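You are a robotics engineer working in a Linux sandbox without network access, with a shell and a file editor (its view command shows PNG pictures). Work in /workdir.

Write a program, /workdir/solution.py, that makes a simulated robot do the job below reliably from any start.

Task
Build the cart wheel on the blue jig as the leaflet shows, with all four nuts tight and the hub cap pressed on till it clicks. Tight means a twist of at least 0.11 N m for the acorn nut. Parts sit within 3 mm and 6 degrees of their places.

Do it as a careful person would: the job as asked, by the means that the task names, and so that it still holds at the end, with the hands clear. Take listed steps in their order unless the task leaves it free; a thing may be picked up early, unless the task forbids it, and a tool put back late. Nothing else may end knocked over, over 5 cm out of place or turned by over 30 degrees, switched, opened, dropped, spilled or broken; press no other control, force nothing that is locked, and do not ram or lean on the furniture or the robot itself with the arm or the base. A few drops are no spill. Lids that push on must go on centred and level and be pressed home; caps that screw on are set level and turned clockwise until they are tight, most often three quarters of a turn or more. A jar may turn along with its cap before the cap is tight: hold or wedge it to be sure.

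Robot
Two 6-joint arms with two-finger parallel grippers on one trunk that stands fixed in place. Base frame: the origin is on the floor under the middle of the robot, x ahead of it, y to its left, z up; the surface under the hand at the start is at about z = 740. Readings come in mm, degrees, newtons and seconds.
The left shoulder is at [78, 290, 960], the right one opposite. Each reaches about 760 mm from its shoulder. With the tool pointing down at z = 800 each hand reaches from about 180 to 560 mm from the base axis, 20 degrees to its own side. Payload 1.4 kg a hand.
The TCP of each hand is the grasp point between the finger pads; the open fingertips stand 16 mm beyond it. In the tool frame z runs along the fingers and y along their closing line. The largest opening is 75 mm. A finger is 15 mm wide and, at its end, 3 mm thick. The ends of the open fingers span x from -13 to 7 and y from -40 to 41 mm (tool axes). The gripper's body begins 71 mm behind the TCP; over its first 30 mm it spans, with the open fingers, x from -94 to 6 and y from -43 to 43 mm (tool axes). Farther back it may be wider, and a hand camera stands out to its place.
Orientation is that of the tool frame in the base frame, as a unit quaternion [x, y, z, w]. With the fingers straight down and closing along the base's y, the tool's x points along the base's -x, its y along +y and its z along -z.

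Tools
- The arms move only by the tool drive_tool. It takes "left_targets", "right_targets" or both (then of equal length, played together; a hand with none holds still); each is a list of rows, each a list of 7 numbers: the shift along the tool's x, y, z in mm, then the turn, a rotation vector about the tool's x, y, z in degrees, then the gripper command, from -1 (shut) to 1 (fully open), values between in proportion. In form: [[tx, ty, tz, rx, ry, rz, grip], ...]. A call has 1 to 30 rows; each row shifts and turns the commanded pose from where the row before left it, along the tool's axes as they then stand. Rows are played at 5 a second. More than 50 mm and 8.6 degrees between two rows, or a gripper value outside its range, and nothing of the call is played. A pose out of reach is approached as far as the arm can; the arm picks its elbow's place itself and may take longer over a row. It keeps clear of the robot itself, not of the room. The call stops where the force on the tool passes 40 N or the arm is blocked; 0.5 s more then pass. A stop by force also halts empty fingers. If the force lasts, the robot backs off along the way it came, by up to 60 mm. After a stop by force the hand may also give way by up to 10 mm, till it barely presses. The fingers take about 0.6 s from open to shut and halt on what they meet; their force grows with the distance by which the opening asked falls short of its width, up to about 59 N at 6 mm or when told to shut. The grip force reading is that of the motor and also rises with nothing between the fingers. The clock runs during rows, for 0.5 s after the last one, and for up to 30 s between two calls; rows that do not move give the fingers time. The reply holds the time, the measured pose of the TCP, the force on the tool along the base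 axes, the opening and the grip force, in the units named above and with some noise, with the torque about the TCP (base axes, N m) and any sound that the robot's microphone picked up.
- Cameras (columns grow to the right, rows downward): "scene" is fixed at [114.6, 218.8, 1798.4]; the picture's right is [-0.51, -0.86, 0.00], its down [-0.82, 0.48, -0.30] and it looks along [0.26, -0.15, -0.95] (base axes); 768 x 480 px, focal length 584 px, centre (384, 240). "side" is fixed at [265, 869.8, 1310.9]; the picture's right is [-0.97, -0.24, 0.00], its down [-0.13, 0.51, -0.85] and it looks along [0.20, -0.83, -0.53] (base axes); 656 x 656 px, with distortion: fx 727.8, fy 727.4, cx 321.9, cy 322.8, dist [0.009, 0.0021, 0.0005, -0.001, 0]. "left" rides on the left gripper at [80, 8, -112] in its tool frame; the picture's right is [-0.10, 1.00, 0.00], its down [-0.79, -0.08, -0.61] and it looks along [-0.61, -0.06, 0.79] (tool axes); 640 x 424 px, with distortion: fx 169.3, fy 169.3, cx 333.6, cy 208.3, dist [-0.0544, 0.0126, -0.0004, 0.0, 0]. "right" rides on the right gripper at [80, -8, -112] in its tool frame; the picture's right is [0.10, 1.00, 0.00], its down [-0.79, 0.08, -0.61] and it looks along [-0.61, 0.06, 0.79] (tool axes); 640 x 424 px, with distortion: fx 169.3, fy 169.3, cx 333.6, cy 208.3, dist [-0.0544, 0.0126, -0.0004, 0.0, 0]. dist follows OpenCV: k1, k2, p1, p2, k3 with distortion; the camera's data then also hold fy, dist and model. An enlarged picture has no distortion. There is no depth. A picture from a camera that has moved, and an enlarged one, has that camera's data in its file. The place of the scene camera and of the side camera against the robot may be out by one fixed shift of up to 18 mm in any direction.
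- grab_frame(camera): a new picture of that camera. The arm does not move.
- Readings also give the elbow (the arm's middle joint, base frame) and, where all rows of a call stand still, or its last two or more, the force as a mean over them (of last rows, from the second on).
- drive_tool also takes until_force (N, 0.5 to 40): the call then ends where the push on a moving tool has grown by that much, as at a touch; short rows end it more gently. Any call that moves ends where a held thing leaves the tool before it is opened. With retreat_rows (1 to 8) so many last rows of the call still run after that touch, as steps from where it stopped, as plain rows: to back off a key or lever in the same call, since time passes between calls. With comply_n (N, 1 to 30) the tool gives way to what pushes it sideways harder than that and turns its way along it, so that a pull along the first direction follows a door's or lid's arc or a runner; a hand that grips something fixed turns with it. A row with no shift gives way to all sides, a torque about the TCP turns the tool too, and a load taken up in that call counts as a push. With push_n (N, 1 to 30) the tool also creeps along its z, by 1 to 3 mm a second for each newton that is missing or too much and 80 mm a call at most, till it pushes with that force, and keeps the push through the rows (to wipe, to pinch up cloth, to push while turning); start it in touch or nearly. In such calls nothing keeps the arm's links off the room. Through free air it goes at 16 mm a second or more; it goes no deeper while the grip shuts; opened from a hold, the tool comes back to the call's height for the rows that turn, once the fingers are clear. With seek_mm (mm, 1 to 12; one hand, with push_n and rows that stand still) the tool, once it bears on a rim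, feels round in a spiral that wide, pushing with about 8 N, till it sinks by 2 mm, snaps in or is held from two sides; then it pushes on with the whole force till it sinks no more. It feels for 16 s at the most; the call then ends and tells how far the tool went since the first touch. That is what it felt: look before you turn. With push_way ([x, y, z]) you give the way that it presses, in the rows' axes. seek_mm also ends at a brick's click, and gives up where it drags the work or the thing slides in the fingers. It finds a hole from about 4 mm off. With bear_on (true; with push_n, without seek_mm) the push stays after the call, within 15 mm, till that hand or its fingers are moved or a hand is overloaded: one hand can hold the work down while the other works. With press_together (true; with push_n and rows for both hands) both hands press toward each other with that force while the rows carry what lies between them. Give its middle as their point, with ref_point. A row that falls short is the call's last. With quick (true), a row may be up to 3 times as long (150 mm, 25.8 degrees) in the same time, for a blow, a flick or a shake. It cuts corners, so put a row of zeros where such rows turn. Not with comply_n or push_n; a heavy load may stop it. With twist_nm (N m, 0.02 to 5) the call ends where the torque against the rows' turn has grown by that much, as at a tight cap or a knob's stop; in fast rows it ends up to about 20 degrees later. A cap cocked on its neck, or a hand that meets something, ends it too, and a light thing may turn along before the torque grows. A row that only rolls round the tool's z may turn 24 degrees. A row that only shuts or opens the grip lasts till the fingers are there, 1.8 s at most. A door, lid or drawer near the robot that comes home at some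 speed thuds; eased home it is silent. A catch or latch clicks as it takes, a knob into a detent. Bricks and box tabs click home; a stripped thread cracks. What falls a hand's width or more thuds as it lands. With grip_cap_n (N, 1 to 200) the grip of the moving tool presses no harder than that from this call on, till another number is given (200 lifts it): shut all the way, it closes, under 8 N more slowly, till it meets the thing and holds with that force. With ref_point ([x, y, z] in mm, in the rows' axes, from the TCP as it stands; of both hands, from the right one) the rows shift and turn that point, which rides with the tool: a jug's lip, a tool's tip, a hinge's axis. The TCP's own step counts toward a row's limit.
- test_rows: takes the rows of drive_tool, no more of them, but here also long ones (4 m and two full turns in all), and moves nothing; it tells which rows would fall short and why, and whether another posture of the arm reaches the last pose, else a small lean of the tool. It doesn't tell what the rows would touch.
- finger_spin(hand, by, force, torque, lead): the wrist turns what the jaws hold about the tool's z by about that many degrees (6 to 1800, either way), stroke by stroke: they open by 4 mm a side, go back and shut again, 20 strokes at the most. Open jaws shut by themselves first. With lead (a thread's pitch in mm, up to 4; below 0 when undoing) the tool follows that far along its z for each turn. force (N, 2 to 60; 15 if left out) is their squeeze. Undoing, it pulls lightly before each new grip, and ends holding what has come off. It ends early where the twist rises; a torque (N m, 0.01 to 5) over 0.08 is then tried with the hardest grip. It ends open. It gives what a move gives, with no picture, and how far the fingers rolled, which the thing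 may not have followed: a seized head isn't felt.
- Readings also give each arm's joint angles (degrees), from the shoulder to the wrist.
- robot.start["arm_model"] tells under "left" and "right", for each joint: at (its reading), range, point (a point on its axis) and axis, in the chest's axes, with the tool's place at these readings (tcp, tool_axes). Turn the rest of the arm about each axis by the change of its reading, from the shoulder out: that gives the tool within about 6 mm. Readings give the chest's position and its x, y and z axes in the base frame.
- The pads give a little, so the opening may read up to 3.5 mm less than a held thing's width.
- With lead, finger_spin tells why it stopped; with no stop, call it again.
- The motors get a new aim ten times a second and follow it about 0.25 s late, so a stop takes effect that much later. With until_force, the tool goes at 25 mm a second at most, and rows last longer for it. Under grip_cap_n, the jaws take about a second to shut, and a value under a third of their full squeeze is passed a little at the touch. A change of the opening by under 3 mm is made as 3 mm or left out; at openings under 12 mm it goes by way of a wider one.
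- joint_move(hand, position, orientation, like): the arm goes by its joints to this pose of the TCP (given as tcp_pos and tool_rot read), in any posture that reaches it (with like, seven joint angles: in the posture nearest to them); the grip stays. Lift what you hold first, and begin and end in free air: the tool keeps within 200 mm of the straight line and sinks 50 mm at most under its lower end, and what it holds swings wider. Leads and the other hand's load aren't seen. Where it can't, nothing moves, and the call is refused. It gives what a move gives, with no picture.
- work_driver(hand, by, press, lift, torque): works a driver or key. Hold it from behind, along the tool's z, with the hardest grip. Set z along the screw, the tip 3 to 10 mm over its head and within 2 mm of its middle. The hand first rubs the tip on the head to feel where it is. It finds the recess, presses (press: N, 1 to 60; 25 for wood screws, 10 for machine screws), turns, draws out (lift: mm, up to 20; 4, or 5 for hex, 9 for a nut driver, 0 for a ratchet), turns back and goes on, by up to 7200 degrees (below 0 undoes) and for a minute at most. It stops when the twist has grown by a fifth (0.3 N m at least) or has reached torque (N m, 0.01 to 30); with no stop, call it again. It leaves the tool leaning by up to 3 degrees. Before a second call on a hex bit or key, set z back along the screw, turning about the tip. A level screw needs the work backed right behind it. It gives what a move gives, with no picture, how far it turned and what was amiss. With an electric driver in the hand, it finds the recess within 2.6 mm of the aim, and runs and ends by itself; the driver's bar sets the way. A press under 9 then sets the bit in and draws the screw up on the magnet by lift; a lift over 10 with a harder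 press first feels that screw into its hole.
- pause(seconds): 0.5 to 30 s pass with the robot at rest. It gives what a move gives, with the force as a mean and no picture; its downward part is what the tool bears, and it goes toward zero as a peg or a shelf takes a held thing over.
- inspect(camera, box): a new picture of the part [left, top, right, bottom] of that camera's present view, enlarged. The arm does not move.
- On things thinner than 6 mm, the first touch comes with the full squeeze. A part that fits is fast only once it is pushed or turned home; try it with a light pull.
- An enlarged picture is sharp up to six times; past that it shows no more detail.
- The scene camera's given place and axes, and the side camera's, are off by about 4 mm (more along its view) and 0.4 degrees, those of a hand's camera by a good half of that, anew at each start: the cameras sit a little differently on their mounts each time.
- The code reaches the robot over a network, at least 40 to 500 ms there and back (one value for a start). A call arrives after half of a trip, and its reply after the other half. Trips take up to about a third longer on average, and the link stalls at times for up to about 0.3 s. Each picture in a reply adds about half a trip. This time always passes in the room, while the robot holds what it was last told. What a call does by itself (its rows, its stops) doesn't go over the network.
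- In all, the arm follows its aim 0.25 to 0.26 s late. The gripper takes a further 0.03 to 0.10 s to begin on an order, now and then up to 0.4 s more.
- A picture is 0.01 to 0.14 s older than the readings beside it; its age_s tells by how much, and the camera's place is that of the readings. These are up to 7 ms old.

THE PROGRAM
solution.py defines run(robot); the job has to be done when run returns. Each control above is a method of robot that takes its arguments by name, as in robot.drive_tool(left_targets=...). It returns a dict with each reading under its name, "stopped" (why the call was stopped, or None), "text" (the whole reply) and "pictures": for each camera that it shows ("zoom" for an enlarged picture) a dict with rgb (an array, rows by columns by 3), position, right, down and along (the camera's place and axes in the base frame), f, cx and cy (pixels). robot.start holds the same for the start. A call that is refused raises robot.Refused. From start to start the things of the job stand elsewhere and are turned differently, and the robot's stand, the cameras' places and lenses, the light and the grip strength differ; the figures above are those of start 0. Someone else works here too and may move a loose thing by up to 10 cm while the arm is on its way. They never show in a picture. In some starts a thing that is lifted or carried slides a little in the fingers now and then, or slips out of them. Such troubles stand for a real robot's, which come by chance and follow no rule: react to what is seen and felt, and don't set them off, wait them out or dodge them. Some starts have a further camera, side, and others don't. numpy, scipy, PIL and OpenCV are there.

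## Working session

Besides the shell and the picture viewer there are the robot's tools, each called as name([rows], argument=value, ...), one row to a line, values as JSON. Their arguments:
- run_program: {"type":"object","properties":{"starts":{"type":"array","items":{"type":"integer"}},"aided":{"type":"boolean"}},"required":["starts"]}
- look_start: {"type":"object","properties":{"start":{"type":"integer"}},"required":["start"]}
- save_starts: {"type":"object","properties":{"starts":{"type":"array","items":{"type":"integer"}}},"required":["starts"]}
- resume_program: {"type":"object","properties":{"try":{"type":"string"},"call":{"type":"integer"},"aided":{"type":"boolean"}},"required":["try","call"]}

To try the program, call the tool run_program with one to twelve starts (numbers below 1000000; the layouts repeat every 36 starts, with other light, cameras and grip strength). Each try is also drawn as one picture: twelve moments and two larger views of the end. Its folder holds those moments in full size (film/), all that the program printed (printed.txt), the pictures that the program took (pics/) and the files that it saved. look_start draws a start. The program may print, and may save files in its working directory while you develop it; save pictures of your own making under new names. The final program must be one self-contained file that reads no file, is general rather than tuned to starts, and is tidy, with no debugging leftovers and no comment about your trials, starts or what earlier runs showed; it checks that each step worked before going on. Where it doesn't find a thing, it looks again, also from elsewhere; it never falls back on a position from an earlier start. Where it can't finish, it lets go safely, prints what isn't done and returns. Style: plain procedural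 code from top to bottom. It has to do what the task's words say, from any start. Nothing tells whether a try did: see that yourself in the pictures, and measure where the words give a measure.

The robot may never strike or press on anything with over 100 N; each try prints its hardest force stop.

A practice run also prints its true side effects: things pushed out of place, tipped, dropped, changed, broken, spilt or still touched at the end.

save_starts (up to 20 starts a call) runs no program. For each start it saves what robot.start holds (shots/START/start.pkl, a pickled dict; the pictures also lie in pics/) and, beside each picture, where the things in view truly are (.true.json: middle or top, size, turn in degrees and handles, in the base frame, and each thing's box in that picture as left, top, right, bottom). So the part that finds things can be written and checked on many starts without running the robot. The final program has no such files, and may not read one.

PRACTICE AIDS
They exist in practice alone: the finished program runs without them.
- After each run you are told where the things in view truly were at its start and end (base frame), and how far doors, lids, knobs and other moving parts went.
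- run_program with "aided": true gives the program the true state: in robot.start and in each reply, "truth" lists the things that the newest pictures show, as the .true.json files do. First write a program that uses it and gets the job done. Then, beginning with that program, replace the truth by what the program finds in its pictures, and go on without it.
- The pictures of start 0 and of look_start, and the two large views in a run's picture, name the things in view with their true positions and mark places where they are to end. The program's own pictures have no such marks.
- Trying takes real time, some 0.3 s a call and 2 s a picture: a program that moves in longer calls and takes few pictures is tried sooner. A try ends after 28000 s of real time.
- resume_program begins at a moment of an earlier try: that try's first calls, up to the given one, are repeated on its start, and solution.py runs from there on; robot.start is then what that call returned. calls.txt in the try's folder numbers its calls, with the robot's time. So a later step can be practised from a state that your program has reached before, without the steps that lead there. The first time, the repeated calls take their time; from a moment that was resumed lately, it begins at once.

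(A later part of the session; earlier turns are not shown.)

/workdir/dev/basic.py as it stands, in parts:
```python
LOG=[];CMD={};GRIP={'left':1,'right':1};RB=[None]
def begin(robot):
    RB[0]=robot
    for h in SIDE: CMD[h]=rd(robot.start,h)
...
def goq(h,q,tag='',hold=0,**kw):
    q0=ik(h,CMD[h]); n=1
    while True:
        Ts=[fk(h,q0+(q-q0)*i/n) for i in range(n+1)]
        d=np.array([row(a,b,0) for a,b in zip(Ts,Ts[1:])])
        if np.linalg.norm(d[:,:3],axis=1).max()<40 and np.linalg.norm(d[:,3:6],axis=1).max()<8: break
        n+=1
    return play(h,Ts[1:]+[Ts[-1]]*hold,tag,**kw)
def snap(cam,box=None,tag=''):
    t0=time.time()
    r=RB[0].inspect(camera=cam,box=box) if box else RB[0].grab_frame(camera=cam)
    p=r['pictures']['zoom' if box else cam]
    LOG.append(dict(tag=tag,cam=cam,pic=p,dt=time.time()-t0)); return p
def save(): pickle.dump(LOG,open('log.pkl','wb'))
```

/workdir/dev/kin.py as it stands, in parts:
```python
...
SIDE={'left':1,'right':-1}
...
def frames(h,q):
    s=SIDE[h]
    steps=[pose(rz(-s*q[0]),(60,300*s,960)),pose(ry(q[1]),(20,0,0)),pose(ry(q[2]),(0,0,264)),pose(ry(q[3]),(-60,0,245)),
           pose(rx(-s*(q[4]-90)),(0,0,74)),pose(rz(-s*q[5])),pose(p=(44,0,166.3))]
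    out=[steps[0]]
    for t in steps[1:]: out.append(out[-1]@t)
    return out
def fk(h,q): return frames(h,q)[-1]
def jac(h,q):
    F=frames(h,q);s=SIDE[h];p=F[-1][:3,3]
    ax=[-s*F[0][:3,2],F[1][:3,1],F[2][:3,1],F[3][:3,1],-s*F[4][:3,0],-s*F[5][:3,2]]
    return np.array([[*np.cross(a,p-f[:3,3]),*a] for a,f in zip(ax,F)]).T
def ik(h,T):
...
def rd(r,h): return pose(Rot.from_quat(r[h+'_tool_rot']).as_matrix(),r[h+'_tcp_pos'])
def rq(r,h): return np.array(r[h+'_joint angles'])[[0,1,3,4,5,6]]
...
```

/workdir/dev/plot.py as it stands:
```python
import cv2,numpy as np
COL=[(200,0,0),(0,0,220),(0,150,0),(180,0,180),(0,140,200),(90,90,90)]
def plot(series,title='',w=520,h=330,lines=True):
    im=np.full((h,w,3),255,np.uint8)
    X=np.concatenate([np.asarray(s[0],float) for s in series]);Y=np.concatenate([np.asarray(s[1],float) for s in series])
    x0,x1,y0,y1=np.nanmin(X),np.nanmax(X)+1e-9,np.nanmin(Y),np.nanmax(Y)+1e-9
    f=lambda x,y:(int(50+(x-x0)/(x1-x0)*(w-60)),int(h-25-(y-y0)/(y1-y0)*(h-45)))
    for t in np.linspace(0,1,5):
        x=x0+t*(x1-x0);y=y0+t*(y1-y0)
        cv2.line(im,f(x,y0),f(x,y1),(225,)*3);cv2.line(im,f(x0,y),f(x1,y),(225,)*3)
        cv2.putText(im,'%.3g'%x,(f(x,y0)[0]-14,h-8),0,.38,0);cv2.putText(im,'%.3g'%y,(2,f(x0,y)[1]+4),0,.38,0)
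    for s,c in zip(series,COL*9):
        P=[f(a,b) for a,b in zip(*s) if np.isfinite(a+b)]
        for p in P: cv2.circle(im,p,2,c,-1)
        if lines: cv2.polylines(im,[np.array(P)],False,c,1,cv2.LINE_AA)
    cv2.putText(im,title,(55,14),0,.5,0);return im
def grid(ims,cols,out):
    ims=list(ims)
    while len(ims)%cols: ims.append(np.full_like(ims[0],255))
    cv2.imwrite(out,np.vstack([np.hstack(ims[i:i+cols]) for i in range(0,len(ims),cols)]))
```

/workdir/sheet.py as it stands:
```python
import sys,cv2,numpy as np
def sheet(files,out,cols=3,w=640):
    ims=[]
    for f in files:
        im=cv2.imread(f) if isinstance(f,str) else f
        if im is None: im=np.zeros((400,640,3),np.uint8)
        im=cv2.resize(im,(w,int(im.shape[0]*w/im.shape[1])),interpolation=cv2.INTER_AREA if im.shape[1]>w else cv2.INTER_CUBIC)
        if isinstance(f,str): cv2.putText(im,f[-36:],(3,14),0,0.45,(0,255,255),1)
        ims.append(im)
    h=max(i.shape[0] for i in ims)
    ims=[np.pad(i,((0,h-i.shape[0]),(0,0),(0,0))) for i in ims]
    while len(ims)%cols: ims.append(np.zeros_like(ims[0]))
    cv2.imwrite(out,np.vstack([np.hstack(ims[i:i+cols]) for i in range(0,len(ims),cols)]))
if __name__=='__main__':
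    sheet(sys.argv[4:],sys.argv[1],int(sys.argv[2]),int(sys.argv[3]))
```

View /workdir/v/a.png

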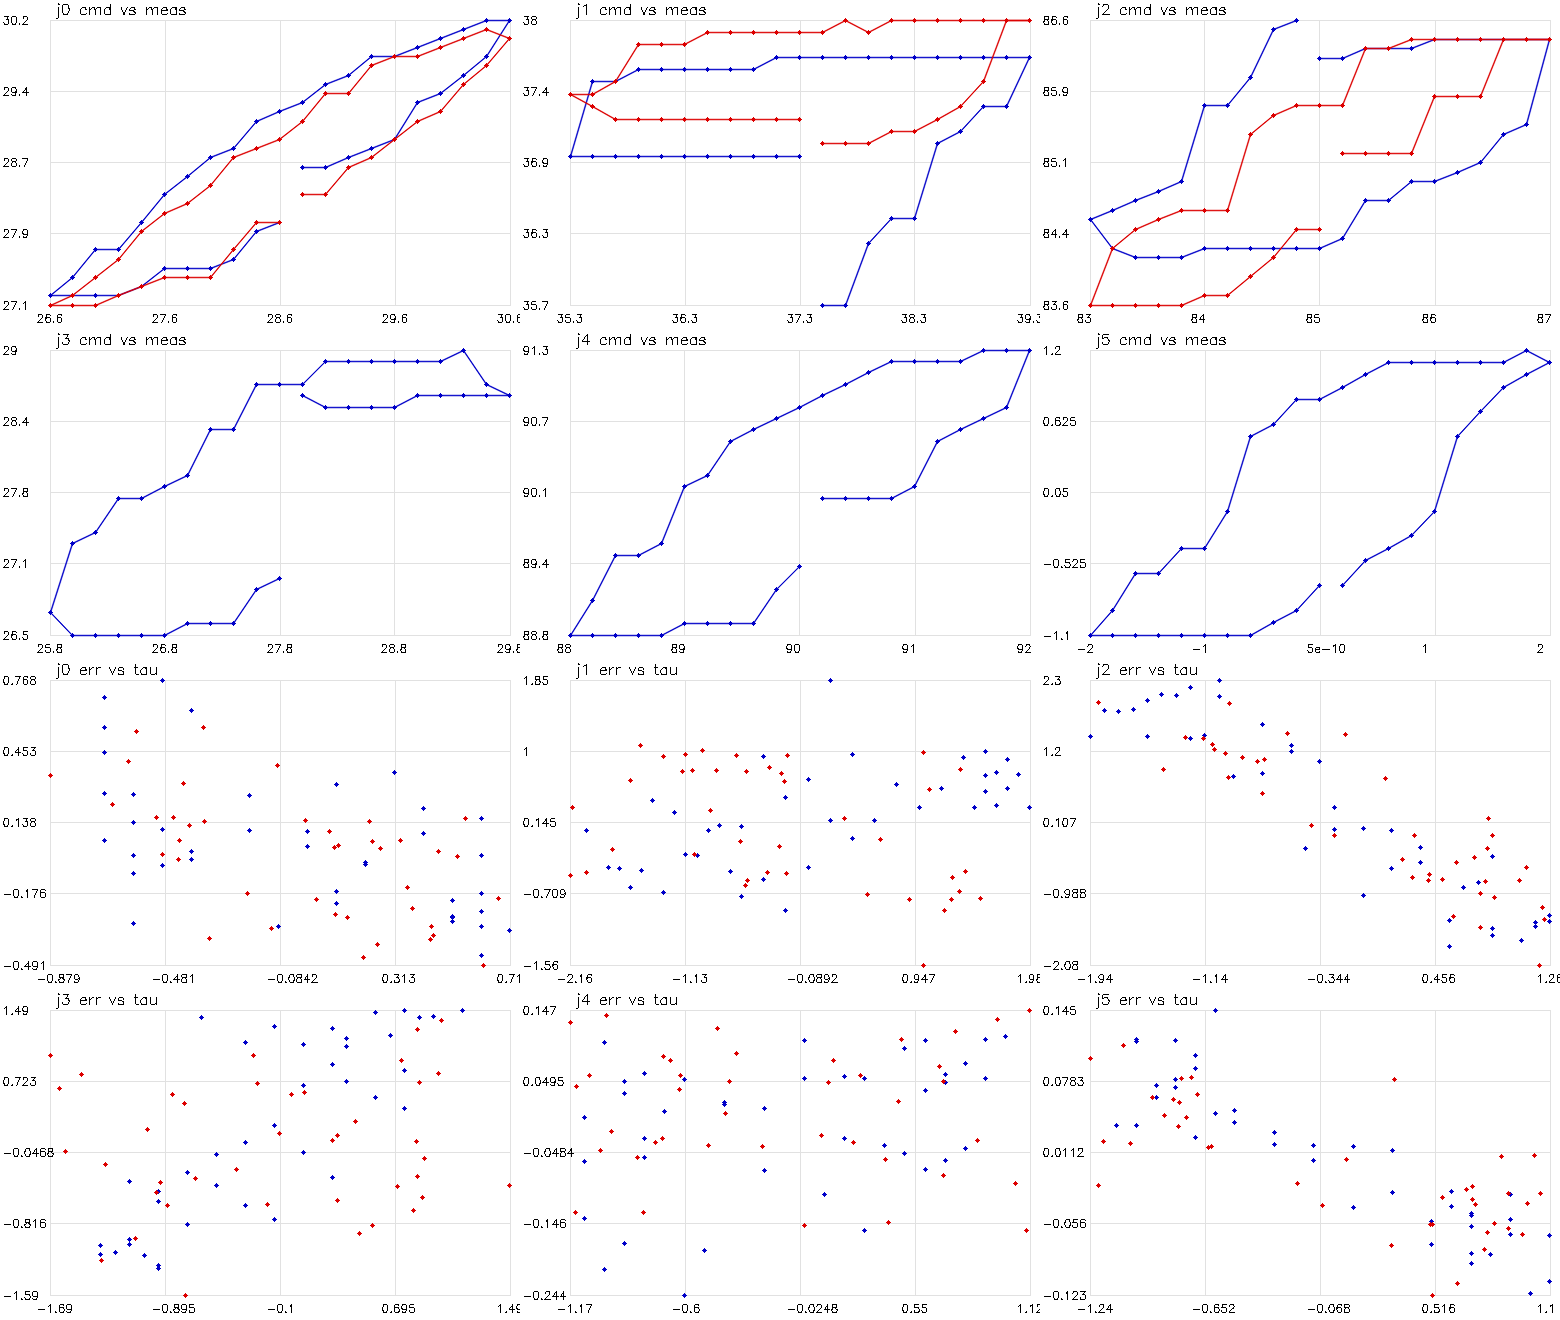

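View /workdir/v/b.png

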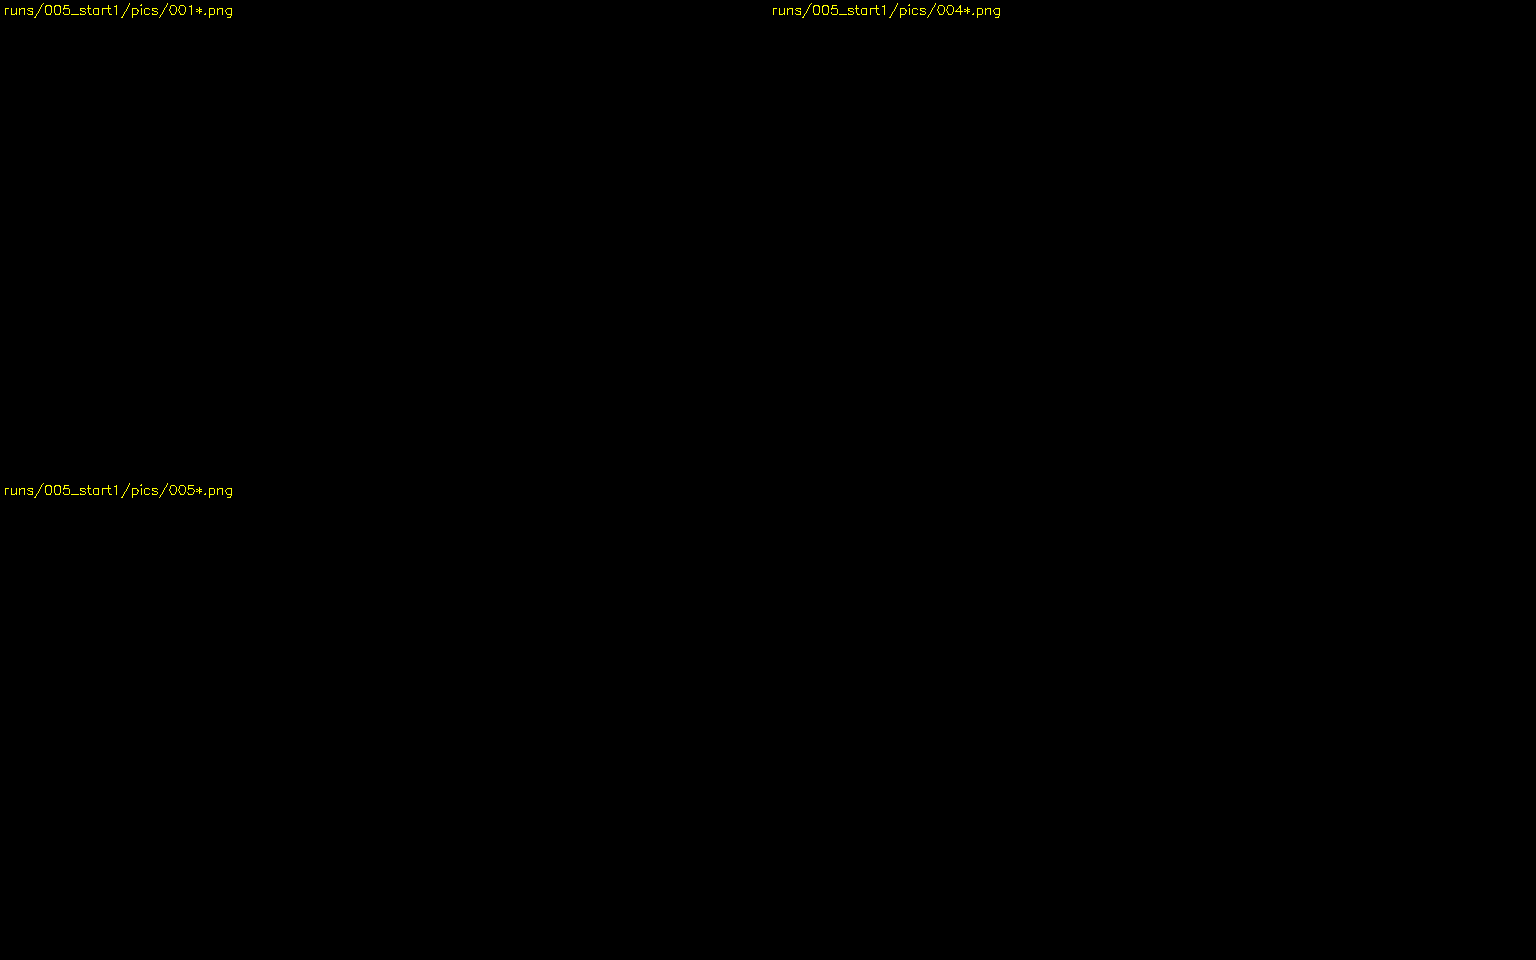

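```bash
cd /workdir; ls runs/005_start1/pics; cat >> dev/kin.py <<'E'
def fineq(r,h):
    q=rq(r,h).copy();q0=q.copy();T=rd(r,h)
    for _ in range(2):
        F=frames(h,q);J=jac(h,q)*np.pi/180
        e=np.r_[(T[:3,3]-F[-1][:3,3])/0.04,Rot.from_matrix(T[:3,:3]@F[-1][:3,:3].T).as_rotvec()/0.0006,(np.array(r[h+'_elbow'])-F[2][:3,3])/0.04,(q0-q)/0.03]
        Je=np.zeros((3,6))
        for j in (0,1): Je[:,j]=np.cross(J[3:,j],F[2][:3,3]-F[j][:3,3])
        q+=np.linalg.lstsq(np.vstack([J[:3]/0.04,J[3:]/0.0006,Je/0.04,np.eye(6)/0.03]),e,rcond=None)[0]
    return q
E
python3 - <<'E'
exec(open('dev/kin.py').read());exec(open('dev/plot.py').read())
L=pickle.load(open('runs/005_start1/log.pkl','rb'))
S=[l for l in L if l.get('h')=='left']
c=np.array([ik('left',l['cmd']) for l in S]);m=np.array([fineq(l['r'],'left') for l in S]);m0=np.array([rq(l['r'],'left') for l in S])
print('fine-raw',(m-m0).mean(0),(m-m0).std(0))
print('pos res',np.array([fk('left',q)[:3,3]-l['r']['left_tcp_pos'] for l,q in zip(S,m)]).mean(0),np.array([frames('left',q)[2][:3,3]-l['r']['left_elbow'] for l,q in zip(S,m)]).std(0))
W=np.array([np.r_[l['r']['left_wrist_force'],l['r']['left_moment']] for l in S])
E=np.c_[c-m,np.ones(len(c))]
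A,res,_,_=np.linalg.lstsq(E,W,rcond=None);print(A.T,(W-E@A).std(0))
J=jac('left',m[0]);J[:3]/=1000
print(J.T@A[:6].T*57.3)
for j in range(4):
    print(j);print(np.c_[c[:,j],m[:,j],c[:,j]-m[:,j]][1:41].T)
E
python3 sheet.py v/b.png 2 768 $(ls runs/005_start1/pics/*.png | tail -3)
```

```text
000_left.json
000_left.png
000_right.json
000_right.png
000_scene.json
000_scene.png
000_side.json
000_side.png
232_zoom.json
232_zoom.png
233_zoom.json
233_zoom.png
234_zoom.json
234_zoom.png
235_left.json
235_left.png
236_scene.json
236_scene.png
fine-raw [ 0.    0.01 -0.    0.01  0.01  0.  ] [0.05 0.05 0.06 0.05 0.07 0.02]
pos res [ 0.   -0.01 -0.01] [0.19 0.22 0.21]
[[-0.2  -1.42  2.35  0.1   0.27  0.5  -0.07]
 [ 1.06  0.72 -1.2   0.01  0.01 -0.25  0.08]
 [-0.1   0.7   0.86 -0.15  0.12  0.   -0.02]
 [ 0.01 -0.    0.   -0.02 -0.05  0.03  0.  ]
 [-0.01 -0.   -0.   -0.04  0.02 -0.01 -0.  ]
 [-0.01 -0.   -0.01 -0.   -0.03 -0.05 -0.  ]] [1.28 0.81 0.55 0.03 0.03 0.03]
[[-23.16   1.33  -1.3   -1.38  -2.49   2.5 ]
 [  6.28 -10.   -38.04   0.79  -4.83  -2.55]
 [ 13.8   15.71 -62.85  -1.49  -6.69  -9.48]
 [  9.32  17.93 -38.88  -3.17  -4.03  -6.86]
 [  8.21  -0.43   0.67   0.58  -1.81   0.27]
 [ -2.66   0.13  -0.73  -0.47  -0.32  -3.48]]
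0
[[28.81 29.01 29.21 29.41 29.61 29.81 30.01 30.21 30.41 30.61 30.41 30.21 30.01 29.81 29.61 29.41 29.21 29.01 28.81 28.61 28.41 28.21 28.01 27.81 27.61 27.41 27.21 27.01 26.81 26.61 26.81 27.01
  27.21 27.41 27.61 27.81 28.01 28.21 28.41 28.61]
 [28.55 28.59 28.63 28.76 28.98 29.22 29.4  29.64 29.77 30.15 30.14 30.11 30.02 29.98 29.83 29.81 29.66 29.46 29.32 29.15 29.09 28.79 28.73 28.43 28.34 27.97 27.69 27.67 27.44 27.21 27.21 27.22
  27.23 27.3  27.45 27.57 27.58 27.59 27.97 28.04]
 [ 0.26  0.42  0.58  0.65  0.63  0.59  0.61  0.57  0.64  0.46  0.27  0.1  -0.01 -0.17 -0.22 -0.4  -0.45 -0.45 -0.51 -0.54 -0.68 -0.58 -0.72 -0.62 -0.73 -0.56 -0.48 -0.66 -0.63 -0.6  -0.4  -0.21
  -0.02  0.11  0.16  0.24  0.43  0.62  0.44  0.57]]
1
[[37.48 37.68 37.88 38.08 38.28 38.48 38.68 38.88 39.08 39.28 39.08 38.88 38.68 38.48 38.28 38.08 37.88 37.68 37.48 37.28 37.08 36.88 36.68 36.48 36.28 36.08 35.88 35.68 35.48 35.28 35.48 35.68
  35.88 36.08 36.28 36.48 36.68 36.88 37.08 37.28]
 [35.71 35.72 36.14 36.36 36.5  36.94 37.05 37.25 37.28 37.69 37.69 37.7  37.7  37.7  37.64 37.63 37.72 37.69 37.68 37.59 37.59 37.64 37.64 37.57 37.56 37.62 37.57 37.56 37.39 36.94 36.94 36.94
  36.94 36.94 36.84 36.92 36.91 36.92 36.97 36.97]
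 [ 1.77  1.96  1.74  1.73  1.78  1.54  1.63  1.64  1.8   1.59  1.39  1.19  0.98  0.78  0.64  0.45  0.17 -0.   -0.2  -0.31 -0.5  -0.76 -0.96 -1.08 -1.27 -1.54 -1.69 -1.87 -1.9  -1.66 -1.46 -1.25
  -1.05 -0.86 -0.56 -0.44 -0.23 -0.03  0.11  0.32]]
2
[[84.76 84.56 84.36 84.16 83.96 83.76 83.56 83.36 83.16 82.96 83.16 83.36 83.56 83.76 83.96 84.16 84.36 84.56 84.76 84.96 85.16 85.36 85.56 85.76 85.96 86.16 86.36 86.56 86.76 86.96 86.76 86.56
  86.36 86.16 85.96 85.76 85.56 85.36 85.16 84.96]
 [86.55 86.52 86.   85.73 85.58 84.92 84.83 84.71 84.73 84.55 84.29 84.17 84.22 84.21 84.25 84.23 84.15 84.18 84.19 84.32 84.34 84.71 84.71 84.96 84.97 84.98 85.06 85.37 85.6  86.33 86.32 86.32
  86.32 86.29 86.46 86.33 86.32 86.29 86.2  86.13]
 [-1.79 -1.96 -1.64 -1.58 -1.63 -1.17 -1.28 -1.36 -1.57 -1.59 -1.13 -0.82 -0.66 -0.46 -0.29 -0.08  0.21  0.38  0.57  0.63  0.81  0.65  0.85  0.8   0.99  1.18  1.29  1.19  1.15  0.63  0.43  0.24
   0.04 -0.14 -0.51 -0.58 -0.77 -0.93 -1.04 -1.17]]
3
[[27.96 28.16 28.36 28.56 28.76 28.96 29.16 29.36 29.56 29.76 29.56 29.36 29.16 28.96 28.76 28.56 28.36 28.16 27.96 27.76 27.56 27.36 27.16 26.96 26.76 26.56 26.36 26.16 25.96 25.76 25.96 26.16
  26.36 26.56 26.76 26.96 27.16 27.36 27.56 27.76]
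 [28.64 28.54 28.52 28.55 28.62 28.53 28.55 28.57 28.52 28.54 28.71 28.94 28.88 28.88 28.84 28.86 28.93 28.89 28.73 28.63 28.6  28.34 28.33 27.85 27.83 27.77 27.7  27.42 27.2  26.75 26.56 26.56
  26.56 26.56 26.45 26.59 26.61 26.59 26.94 27.01]
 [-0.68 -0.38 -0.16  0.01  0.14  0.43  0.61  0.79  1.04  1.22  0.85  0.42  0.28  0.08 -0.08 -0.3  -0.57 -0.73 -0.77 -0.87 -1.04 -0.98 -1.17 -0.89 -1.07 -1.21 -1.33 -1.26 -1.23 -0.99 -0.6  -0.4
  -0.2   0.    0.31  0.37  0.55  0.77  0.62  0.75]]
```

View /workdir/v/b.png

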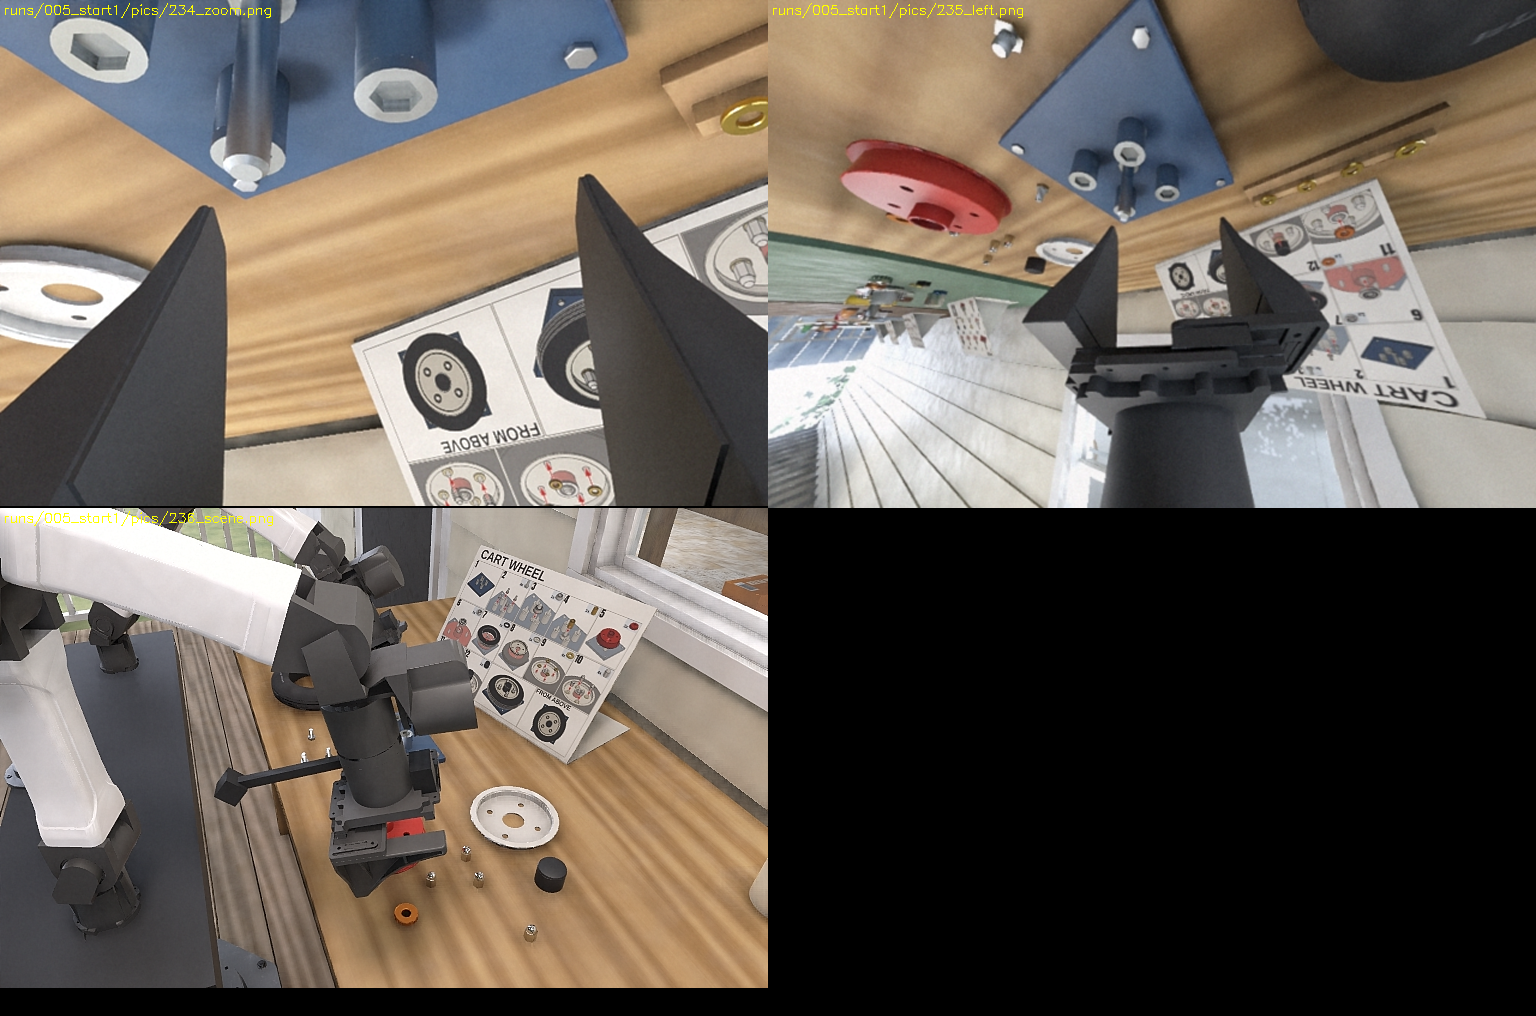

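```bash
cd /workdir; cat >> dev/basic.py <<'E'
def project(c,P):
    d=np.asarray(P,float)-c['position'];z=d@c['along'];x=d@c['right']/z;y=d@c['down']/z
    if 'dist' in c:
        k1,k2,p1,p2,k3=c['dist'];r2=x*x+y*y;g=1+r2*(k1+r2*(k2+r2*k3))
        x,y=x*g+2*p1*x*y+p2*(r2+2*x*x),y*g+p1*(r2+2*y*y)+2*p2*x*y
    return np.stack([x*c['f']+c['cx'],y*c.get('fy',c['f'])+c['cy']],-1)
def zoom(cam,c,P,k=6,tag=''):
    H,W=c['rgb'].shape[:2];u,v=project(c,P);w,h=W/k/2,H/k/2
    if not(0<u<W and 0<v<H): return None
    u=np.clip(u,w,W-w);v=np.clip(v,h,H-h)
    return snap(cam,[int(u-w),int(v-h),int(u+w),int(v+h)],tag)
E
cat > dev/e3.py <<'E'
def run(robot):
    begin(robot)
    t0=time.time()
    for h in SIDE: goq(h,np.array([-50,10,100,60,90,0.]))
    T=robot.grab_frame(camera='scene')['truth']; LOG.append(dict(tag='truth',truth=T))
    seen={}
    P=[]
    for t in T:
        seen[t['name']]=seen.get(t['name'],0)+1
        if seen[t['name']]<=(2 if 'bearing' in t['name'] else 1): P.append((t['name']+str(seen[t['name']]),t['centre'],3.5 if 'tire' in t['name'] else 5 if 'half' in t['name'] else 6))
    P+=[('jig',(514,33,770),4),('jig6',(514,33,780),6),('cap',(520,-360,760),3)]
    for cam in ('scene','side'):
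        c=snap(cam,tag='full')
        for n,p,k in P: zoom(cam,c,p,k,n)
    c=robot.start['pictures']['scene']
    print(time.time()-t0)
    save()
E
cat dev/kin.py dev/basic.py dev/e3.py > solution.py
```

```text
(no output)
```

run_program(starts=[15,6,13], aided=true)

```text
start 15: the program ran to its end; ended at 8 s after 31 calls; force stops 0; side effects: none; picture: runs/006_start15/film.png
truly, at the start (base frame, mm): red rim half middle [408.0, -181.0, 766.0], turned -70.0 degrees; white rim half middle [661.0, -196.0, 748.0], turned -93.0 degrees; ribbed cart tire middle [466.0, 255.0, 761.0], turned -95.0 degrees; flanged bearing middle [373.0, 459.0, 746.0], turned -114.0 degrees; flanged bearing middle [427.0, 455.0, 746.0], turned 0.0 degrees; brass spacer middle [543.0, 421.0, 754.0], turned -116.0 degrees; orange dust seal middle [338.0, -341.0, 744.0], turned -83.0 degrees; rim bolt middle [415.0, -16.0, 751.0], turned -53.0 degrees; yellow zinc washer middle [623.0, 275.0, 758.0], turned -90.0 degrees; rim bolt middle [322.0, -43.0, 751.0], turned -63.0 degrees; yellow zinc washer middle [623.0, 233.0, 758.0], turned -90.0 degrees; rim bolt middle [358.0, -22.0, 751.0], turned -112.0 degrees; yellow zinc washer middle [623.0, 191.0, 758.0], turned -90.0 degrees; rim bolt middle [384.0, 36.0, 751.0], turned -85.0 degrees; yellow zinc washer middle [623.0, 149.0, 758.0], turned -90.0 degrees; acorn nut middle [450.0, -334.0, 751.0], turned 6.0 degrees
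truly, at the end (base frame, mm): red rim half middle [408.0, -181.0, 766.0], turned -70.0 degrees; white rim half middle [661.0, -196.0, 748.0], turned -93.0 degrees; ribbed cart tire middle [466.0, 255.0, 761.0], turned -95.0 degrees; flanged bearing middle [373.0, 459.0, 746.0], turned -114.0 degrees; flanged bearing middle [427.0, 455.0, 746.0], turned 0.0 degrees; brass spacer middle [543.0, 421.0, 754.0], turned -116.0 degrees; orange dust seal middle [338.0, -341.0, 744.0], turned -83.0 degrees; rim bolt middle [415.0, -16.0, 751.0], turned -53.0 degrees; yellow zinc washer middle [623.0, 275.0, 758.0], turned -90.0 degrees; rim bolt middle [322.0, -43.0, 751.0], turned -63.0 degrees; yellow zinc washer middle [623.0, 233.0, 758.0], turned -90.0 degrees; rim bolt middle [358.0, -22.0, 751.0], turned -112.0 degrees; yellow zinc washer middle [623.0, 191.0, 758.0], turned -90.0 degrees; rim bolt middle [384.0, 36.0, 751.0], turned -85.0 degrees; yellow zinc washer middle [623.0, 149.0, 758.0], turned -90.0 degrees; acorn nut middle [450.0, -334.0, 751.0], turned 6.0 degrees
24.65957236289978

start 6: the program ran to its end; ended at 20 s after 31 calls; force stops 0; side effects: none; picture: runs/006_start6/film.png
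truly, at the start (base frame, mm): red rim half middle [407.0, -187.0, 766.0], turned -73.0 degrees; white rim half middle [648.0, -208.0, 748.0], turned -112.0 degrees; ribbed cart tire middle [431.0, 273.0, 761.0], turned -99.0 degrees; flanged bearing middle [377.0, 431.0, 746.0], turned -90.0 degrees; flanged bearing middle [438.0, 477.0, 746.0], turned 15.0 degrees; brass spacer middle [494.0, 466.0, 754.0], turned -65.0 degrees; orange dust seal middle [364.0, -321.0, 744.0], turned -61.0 degrees; rim bolt middle [393.0, 111.0, 751.0], turned -90.0 degrees; yellow zinc washer middle [638.0, 225.0, 758.0], turned -90.0 degrees; rim bolt middle [327.0, 34.0, 751.0], turned -66.0 degrees; yellow zinc washer middle [638.0, 183.0, 758.0], turned -90.0 degrees; rim bolt middle [391.0, -75.0, 751.0], turned -78.0 degrees; yellow zinc washer middle [638.0, 141.0, 758.0], turned -90.0 degrees; rim bolt middle [415.0, 69.0, 751.0], turned -83.0 degrees; yellow zinc washer middle [638.0, 99.0, 758.0], turned -90.0 degrees; acorn nut middle [428.0, -350.0, 751.0], turned 8.0 degrees
truly, at the end (base frame, mm): red rim half middle [407.0, -187.0, 766.0], turned -73.0 degrees; white rim half middle [648.0, -208.0, 748.0], turned -112.0 degrees; ribbed cart tire middle [431.0, 273.0, 761.0], turned -99.0 degrees; flanged bearing middle [377.0, 431.0, 746.0], turned -90.0 degrees; flanged bearing middle [438.0, 477.0, 746.0], turned 15.0 degrees; brass spacer middle [494.0, 466.0, 754.0], turned -65.0 degrees; orange dust seal middle [364.0, -321.0, 744.0], turned -61.0 degrees; rim bolt middle [393.0, 111.0, 751.0], turned -90.0 degrees; yellow zinc washer middle [638.0, 225.0, 758.0], turned -90.0 degrees; rim bolt middle [327.0, 34.0, 751.0], turned -66.0 degrees; yellow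 zinc washer middle [638.0, 183.0, 758.0], turned -90.0 degrees; rim bolt middle [391.0, -75.0, 751.0], turned -78.0 degrees; yellow zinc washer middle [638.0, 141.0, 758.0], turned -90.0 degrees; rim bolt middle [415.0, 69.0, 751.0], turned -83.0 degrees; yellow zinc washer middle [638.0, 99.0, 758.0], turned -90.0 degrees; acorn nut middle [428.0, -350.0, 751.0], turned 8.0 degrees
32.51459884643555

start 13: the program ran to its end; ended at 19 s after 31 calls; force stops 0; side effects: none; picture: runs/006_start13/film.png
truly, at the start (base frame, mm): red rim half middle [406.0, -217.0, 766.0], turned -90.0 degrees; white rim half middle [589.0, -148.0, 748.0], turned -69.0 degrees; ribbed cart tire middle [456.0, 272.0, 761.0], turned -81.0 degrees; flanged bearing middle [376.0, 445.0, 746.0], turned -65.0 degrees; flanged bearing middle [452.0, 458.0, 746.0], turned -5.0 degrees; brass spacer middle [515.0, 428.0, 754.0], turned -62.0 degrees; orange dust seal middle [342.0, -324.0, 744.0], turned -92.0 degrees; rim bolt middle [338.0, 89.0, 751.0], turned -121.0 degrees; yellow zinc washer middle [629.0, 195.0, 758.0], turned -81.0 degrees; rim bolt middle [374.0, 124.0, 751.0], turned -89.0 degrees; yellow zinc washer middle [636.0, 154.0, 758.0], turned -81.0 degrees; rim bolt middle [373.0, -34.0, 751.0], turned -82.0 degrees; yellow zinc washer middle [642.0, 112.0, 758.0], turned -81.0 degrees; rim bolt middle [399.0, 19.0, 751.0], turned -59.0 degrees; yellow zinc washer middle [649.0, 71.0, 758.0], turned -81.0 degrees; acorn nut middle [462.0, -313.0, 751.0], turned -14.0 degrees
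truly, at the end (base frame, mm): red rim half middle [406.0, -217.0, 766.0], turned -90.0 degrees; white rim half middle [589.0, -148.0, 748.0], turned -69.0 degrees; ribbed cart tire middle [456.0, 272.0, 761.0], turned -81.0 degrees; flanged bearing middle [376.0, 445.0, 746.0], turned -65.0 degrees; flanged bearing middle [452.0, 458.0, 746.0], turned -5.0 degrees; brass spacer middle [515.0, 428.0, 754.0], turned -62.0 degrees; orange dust seal middle [342.0, -324.0, 744.0], turned -92.0 degrees; rim bolt middle [338.0, 89.0, 751.0], turned -121.0 degrees; yellow zinc washer middle [629.0, 195.0, 758.0], turned -81.0 degrees; rim bolt middle [374.0, 124.0, 751.0], turned -89.0 degrees; yellow zinc washer middle [636.0, 154.0, 758.0], turned -81.0 degrees; rim bolt middle [373.0, -34.0, 751.0], turned -82.0 degrees; yellow zinc washer middle [642.0, 112.0, 758.0], turned -81.0 degrees; rim bolt middle [399.0, 19.0, 751.0], turned -59.0 degrees; yellow zinc washer middle [649.0, 71.0, 758.0], turned -81.0 degrees; acorn nut middle [462.0, -313.0, 751.0], turned -14.0 degrees
31.822691679000854
```

```bash
cd /workdir; ls -l --time-style=full-iso runs/006_*/log.pkl; cat > dev/show.py <<'E'
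import sys,pickle,cv2,numpy as np
sys.path.insert(0,'/workdir')
from sheet import sheet
def pics(run): return [l for l in pickle.load(open(run+'/log.pkl','rb')) if 'pic' in l]
def lab(l,i):
    im=l['pic']['rgb'][...,::-1].copy();cv2.putText(im,f"{i} {l['cam']} {l['tag']}",(3,16),0,0.55,(0,255,255),1);return im
if __name__=='__main__':
    P=pics(sys.argv[1]);idx=eval(sys.argv[2])
    sheet([lab(P[i],i) for i in idx],sys.argv[3],int(sys.argv[4]),int(sys.argv[5]))
    print(len(P))
E
python3 dev/show.py runs/006_start6 "[3,4,5,6,7,8,9,10,12]" v/a.png 3 600; python3 dev/show.py runs/006_start13 "[1,2,4,5,6,7,8,9,12]" v/b.png 3 600
```

```text
-rw-r--r-- 1 agent agent 33579316 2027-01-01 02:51:13.920274872 +0000 runs/006_start13/log.pkl
-rw-r--r-- 1 agent agent 33579313 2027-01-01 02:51:07.500274601 +0000 runs/006_start15/log.pkl
-rw-r--r-- 1 agent agent 33579317 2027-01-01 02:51:13.760274865 +0000 runs/006_start6/log.pkl
28
28
```

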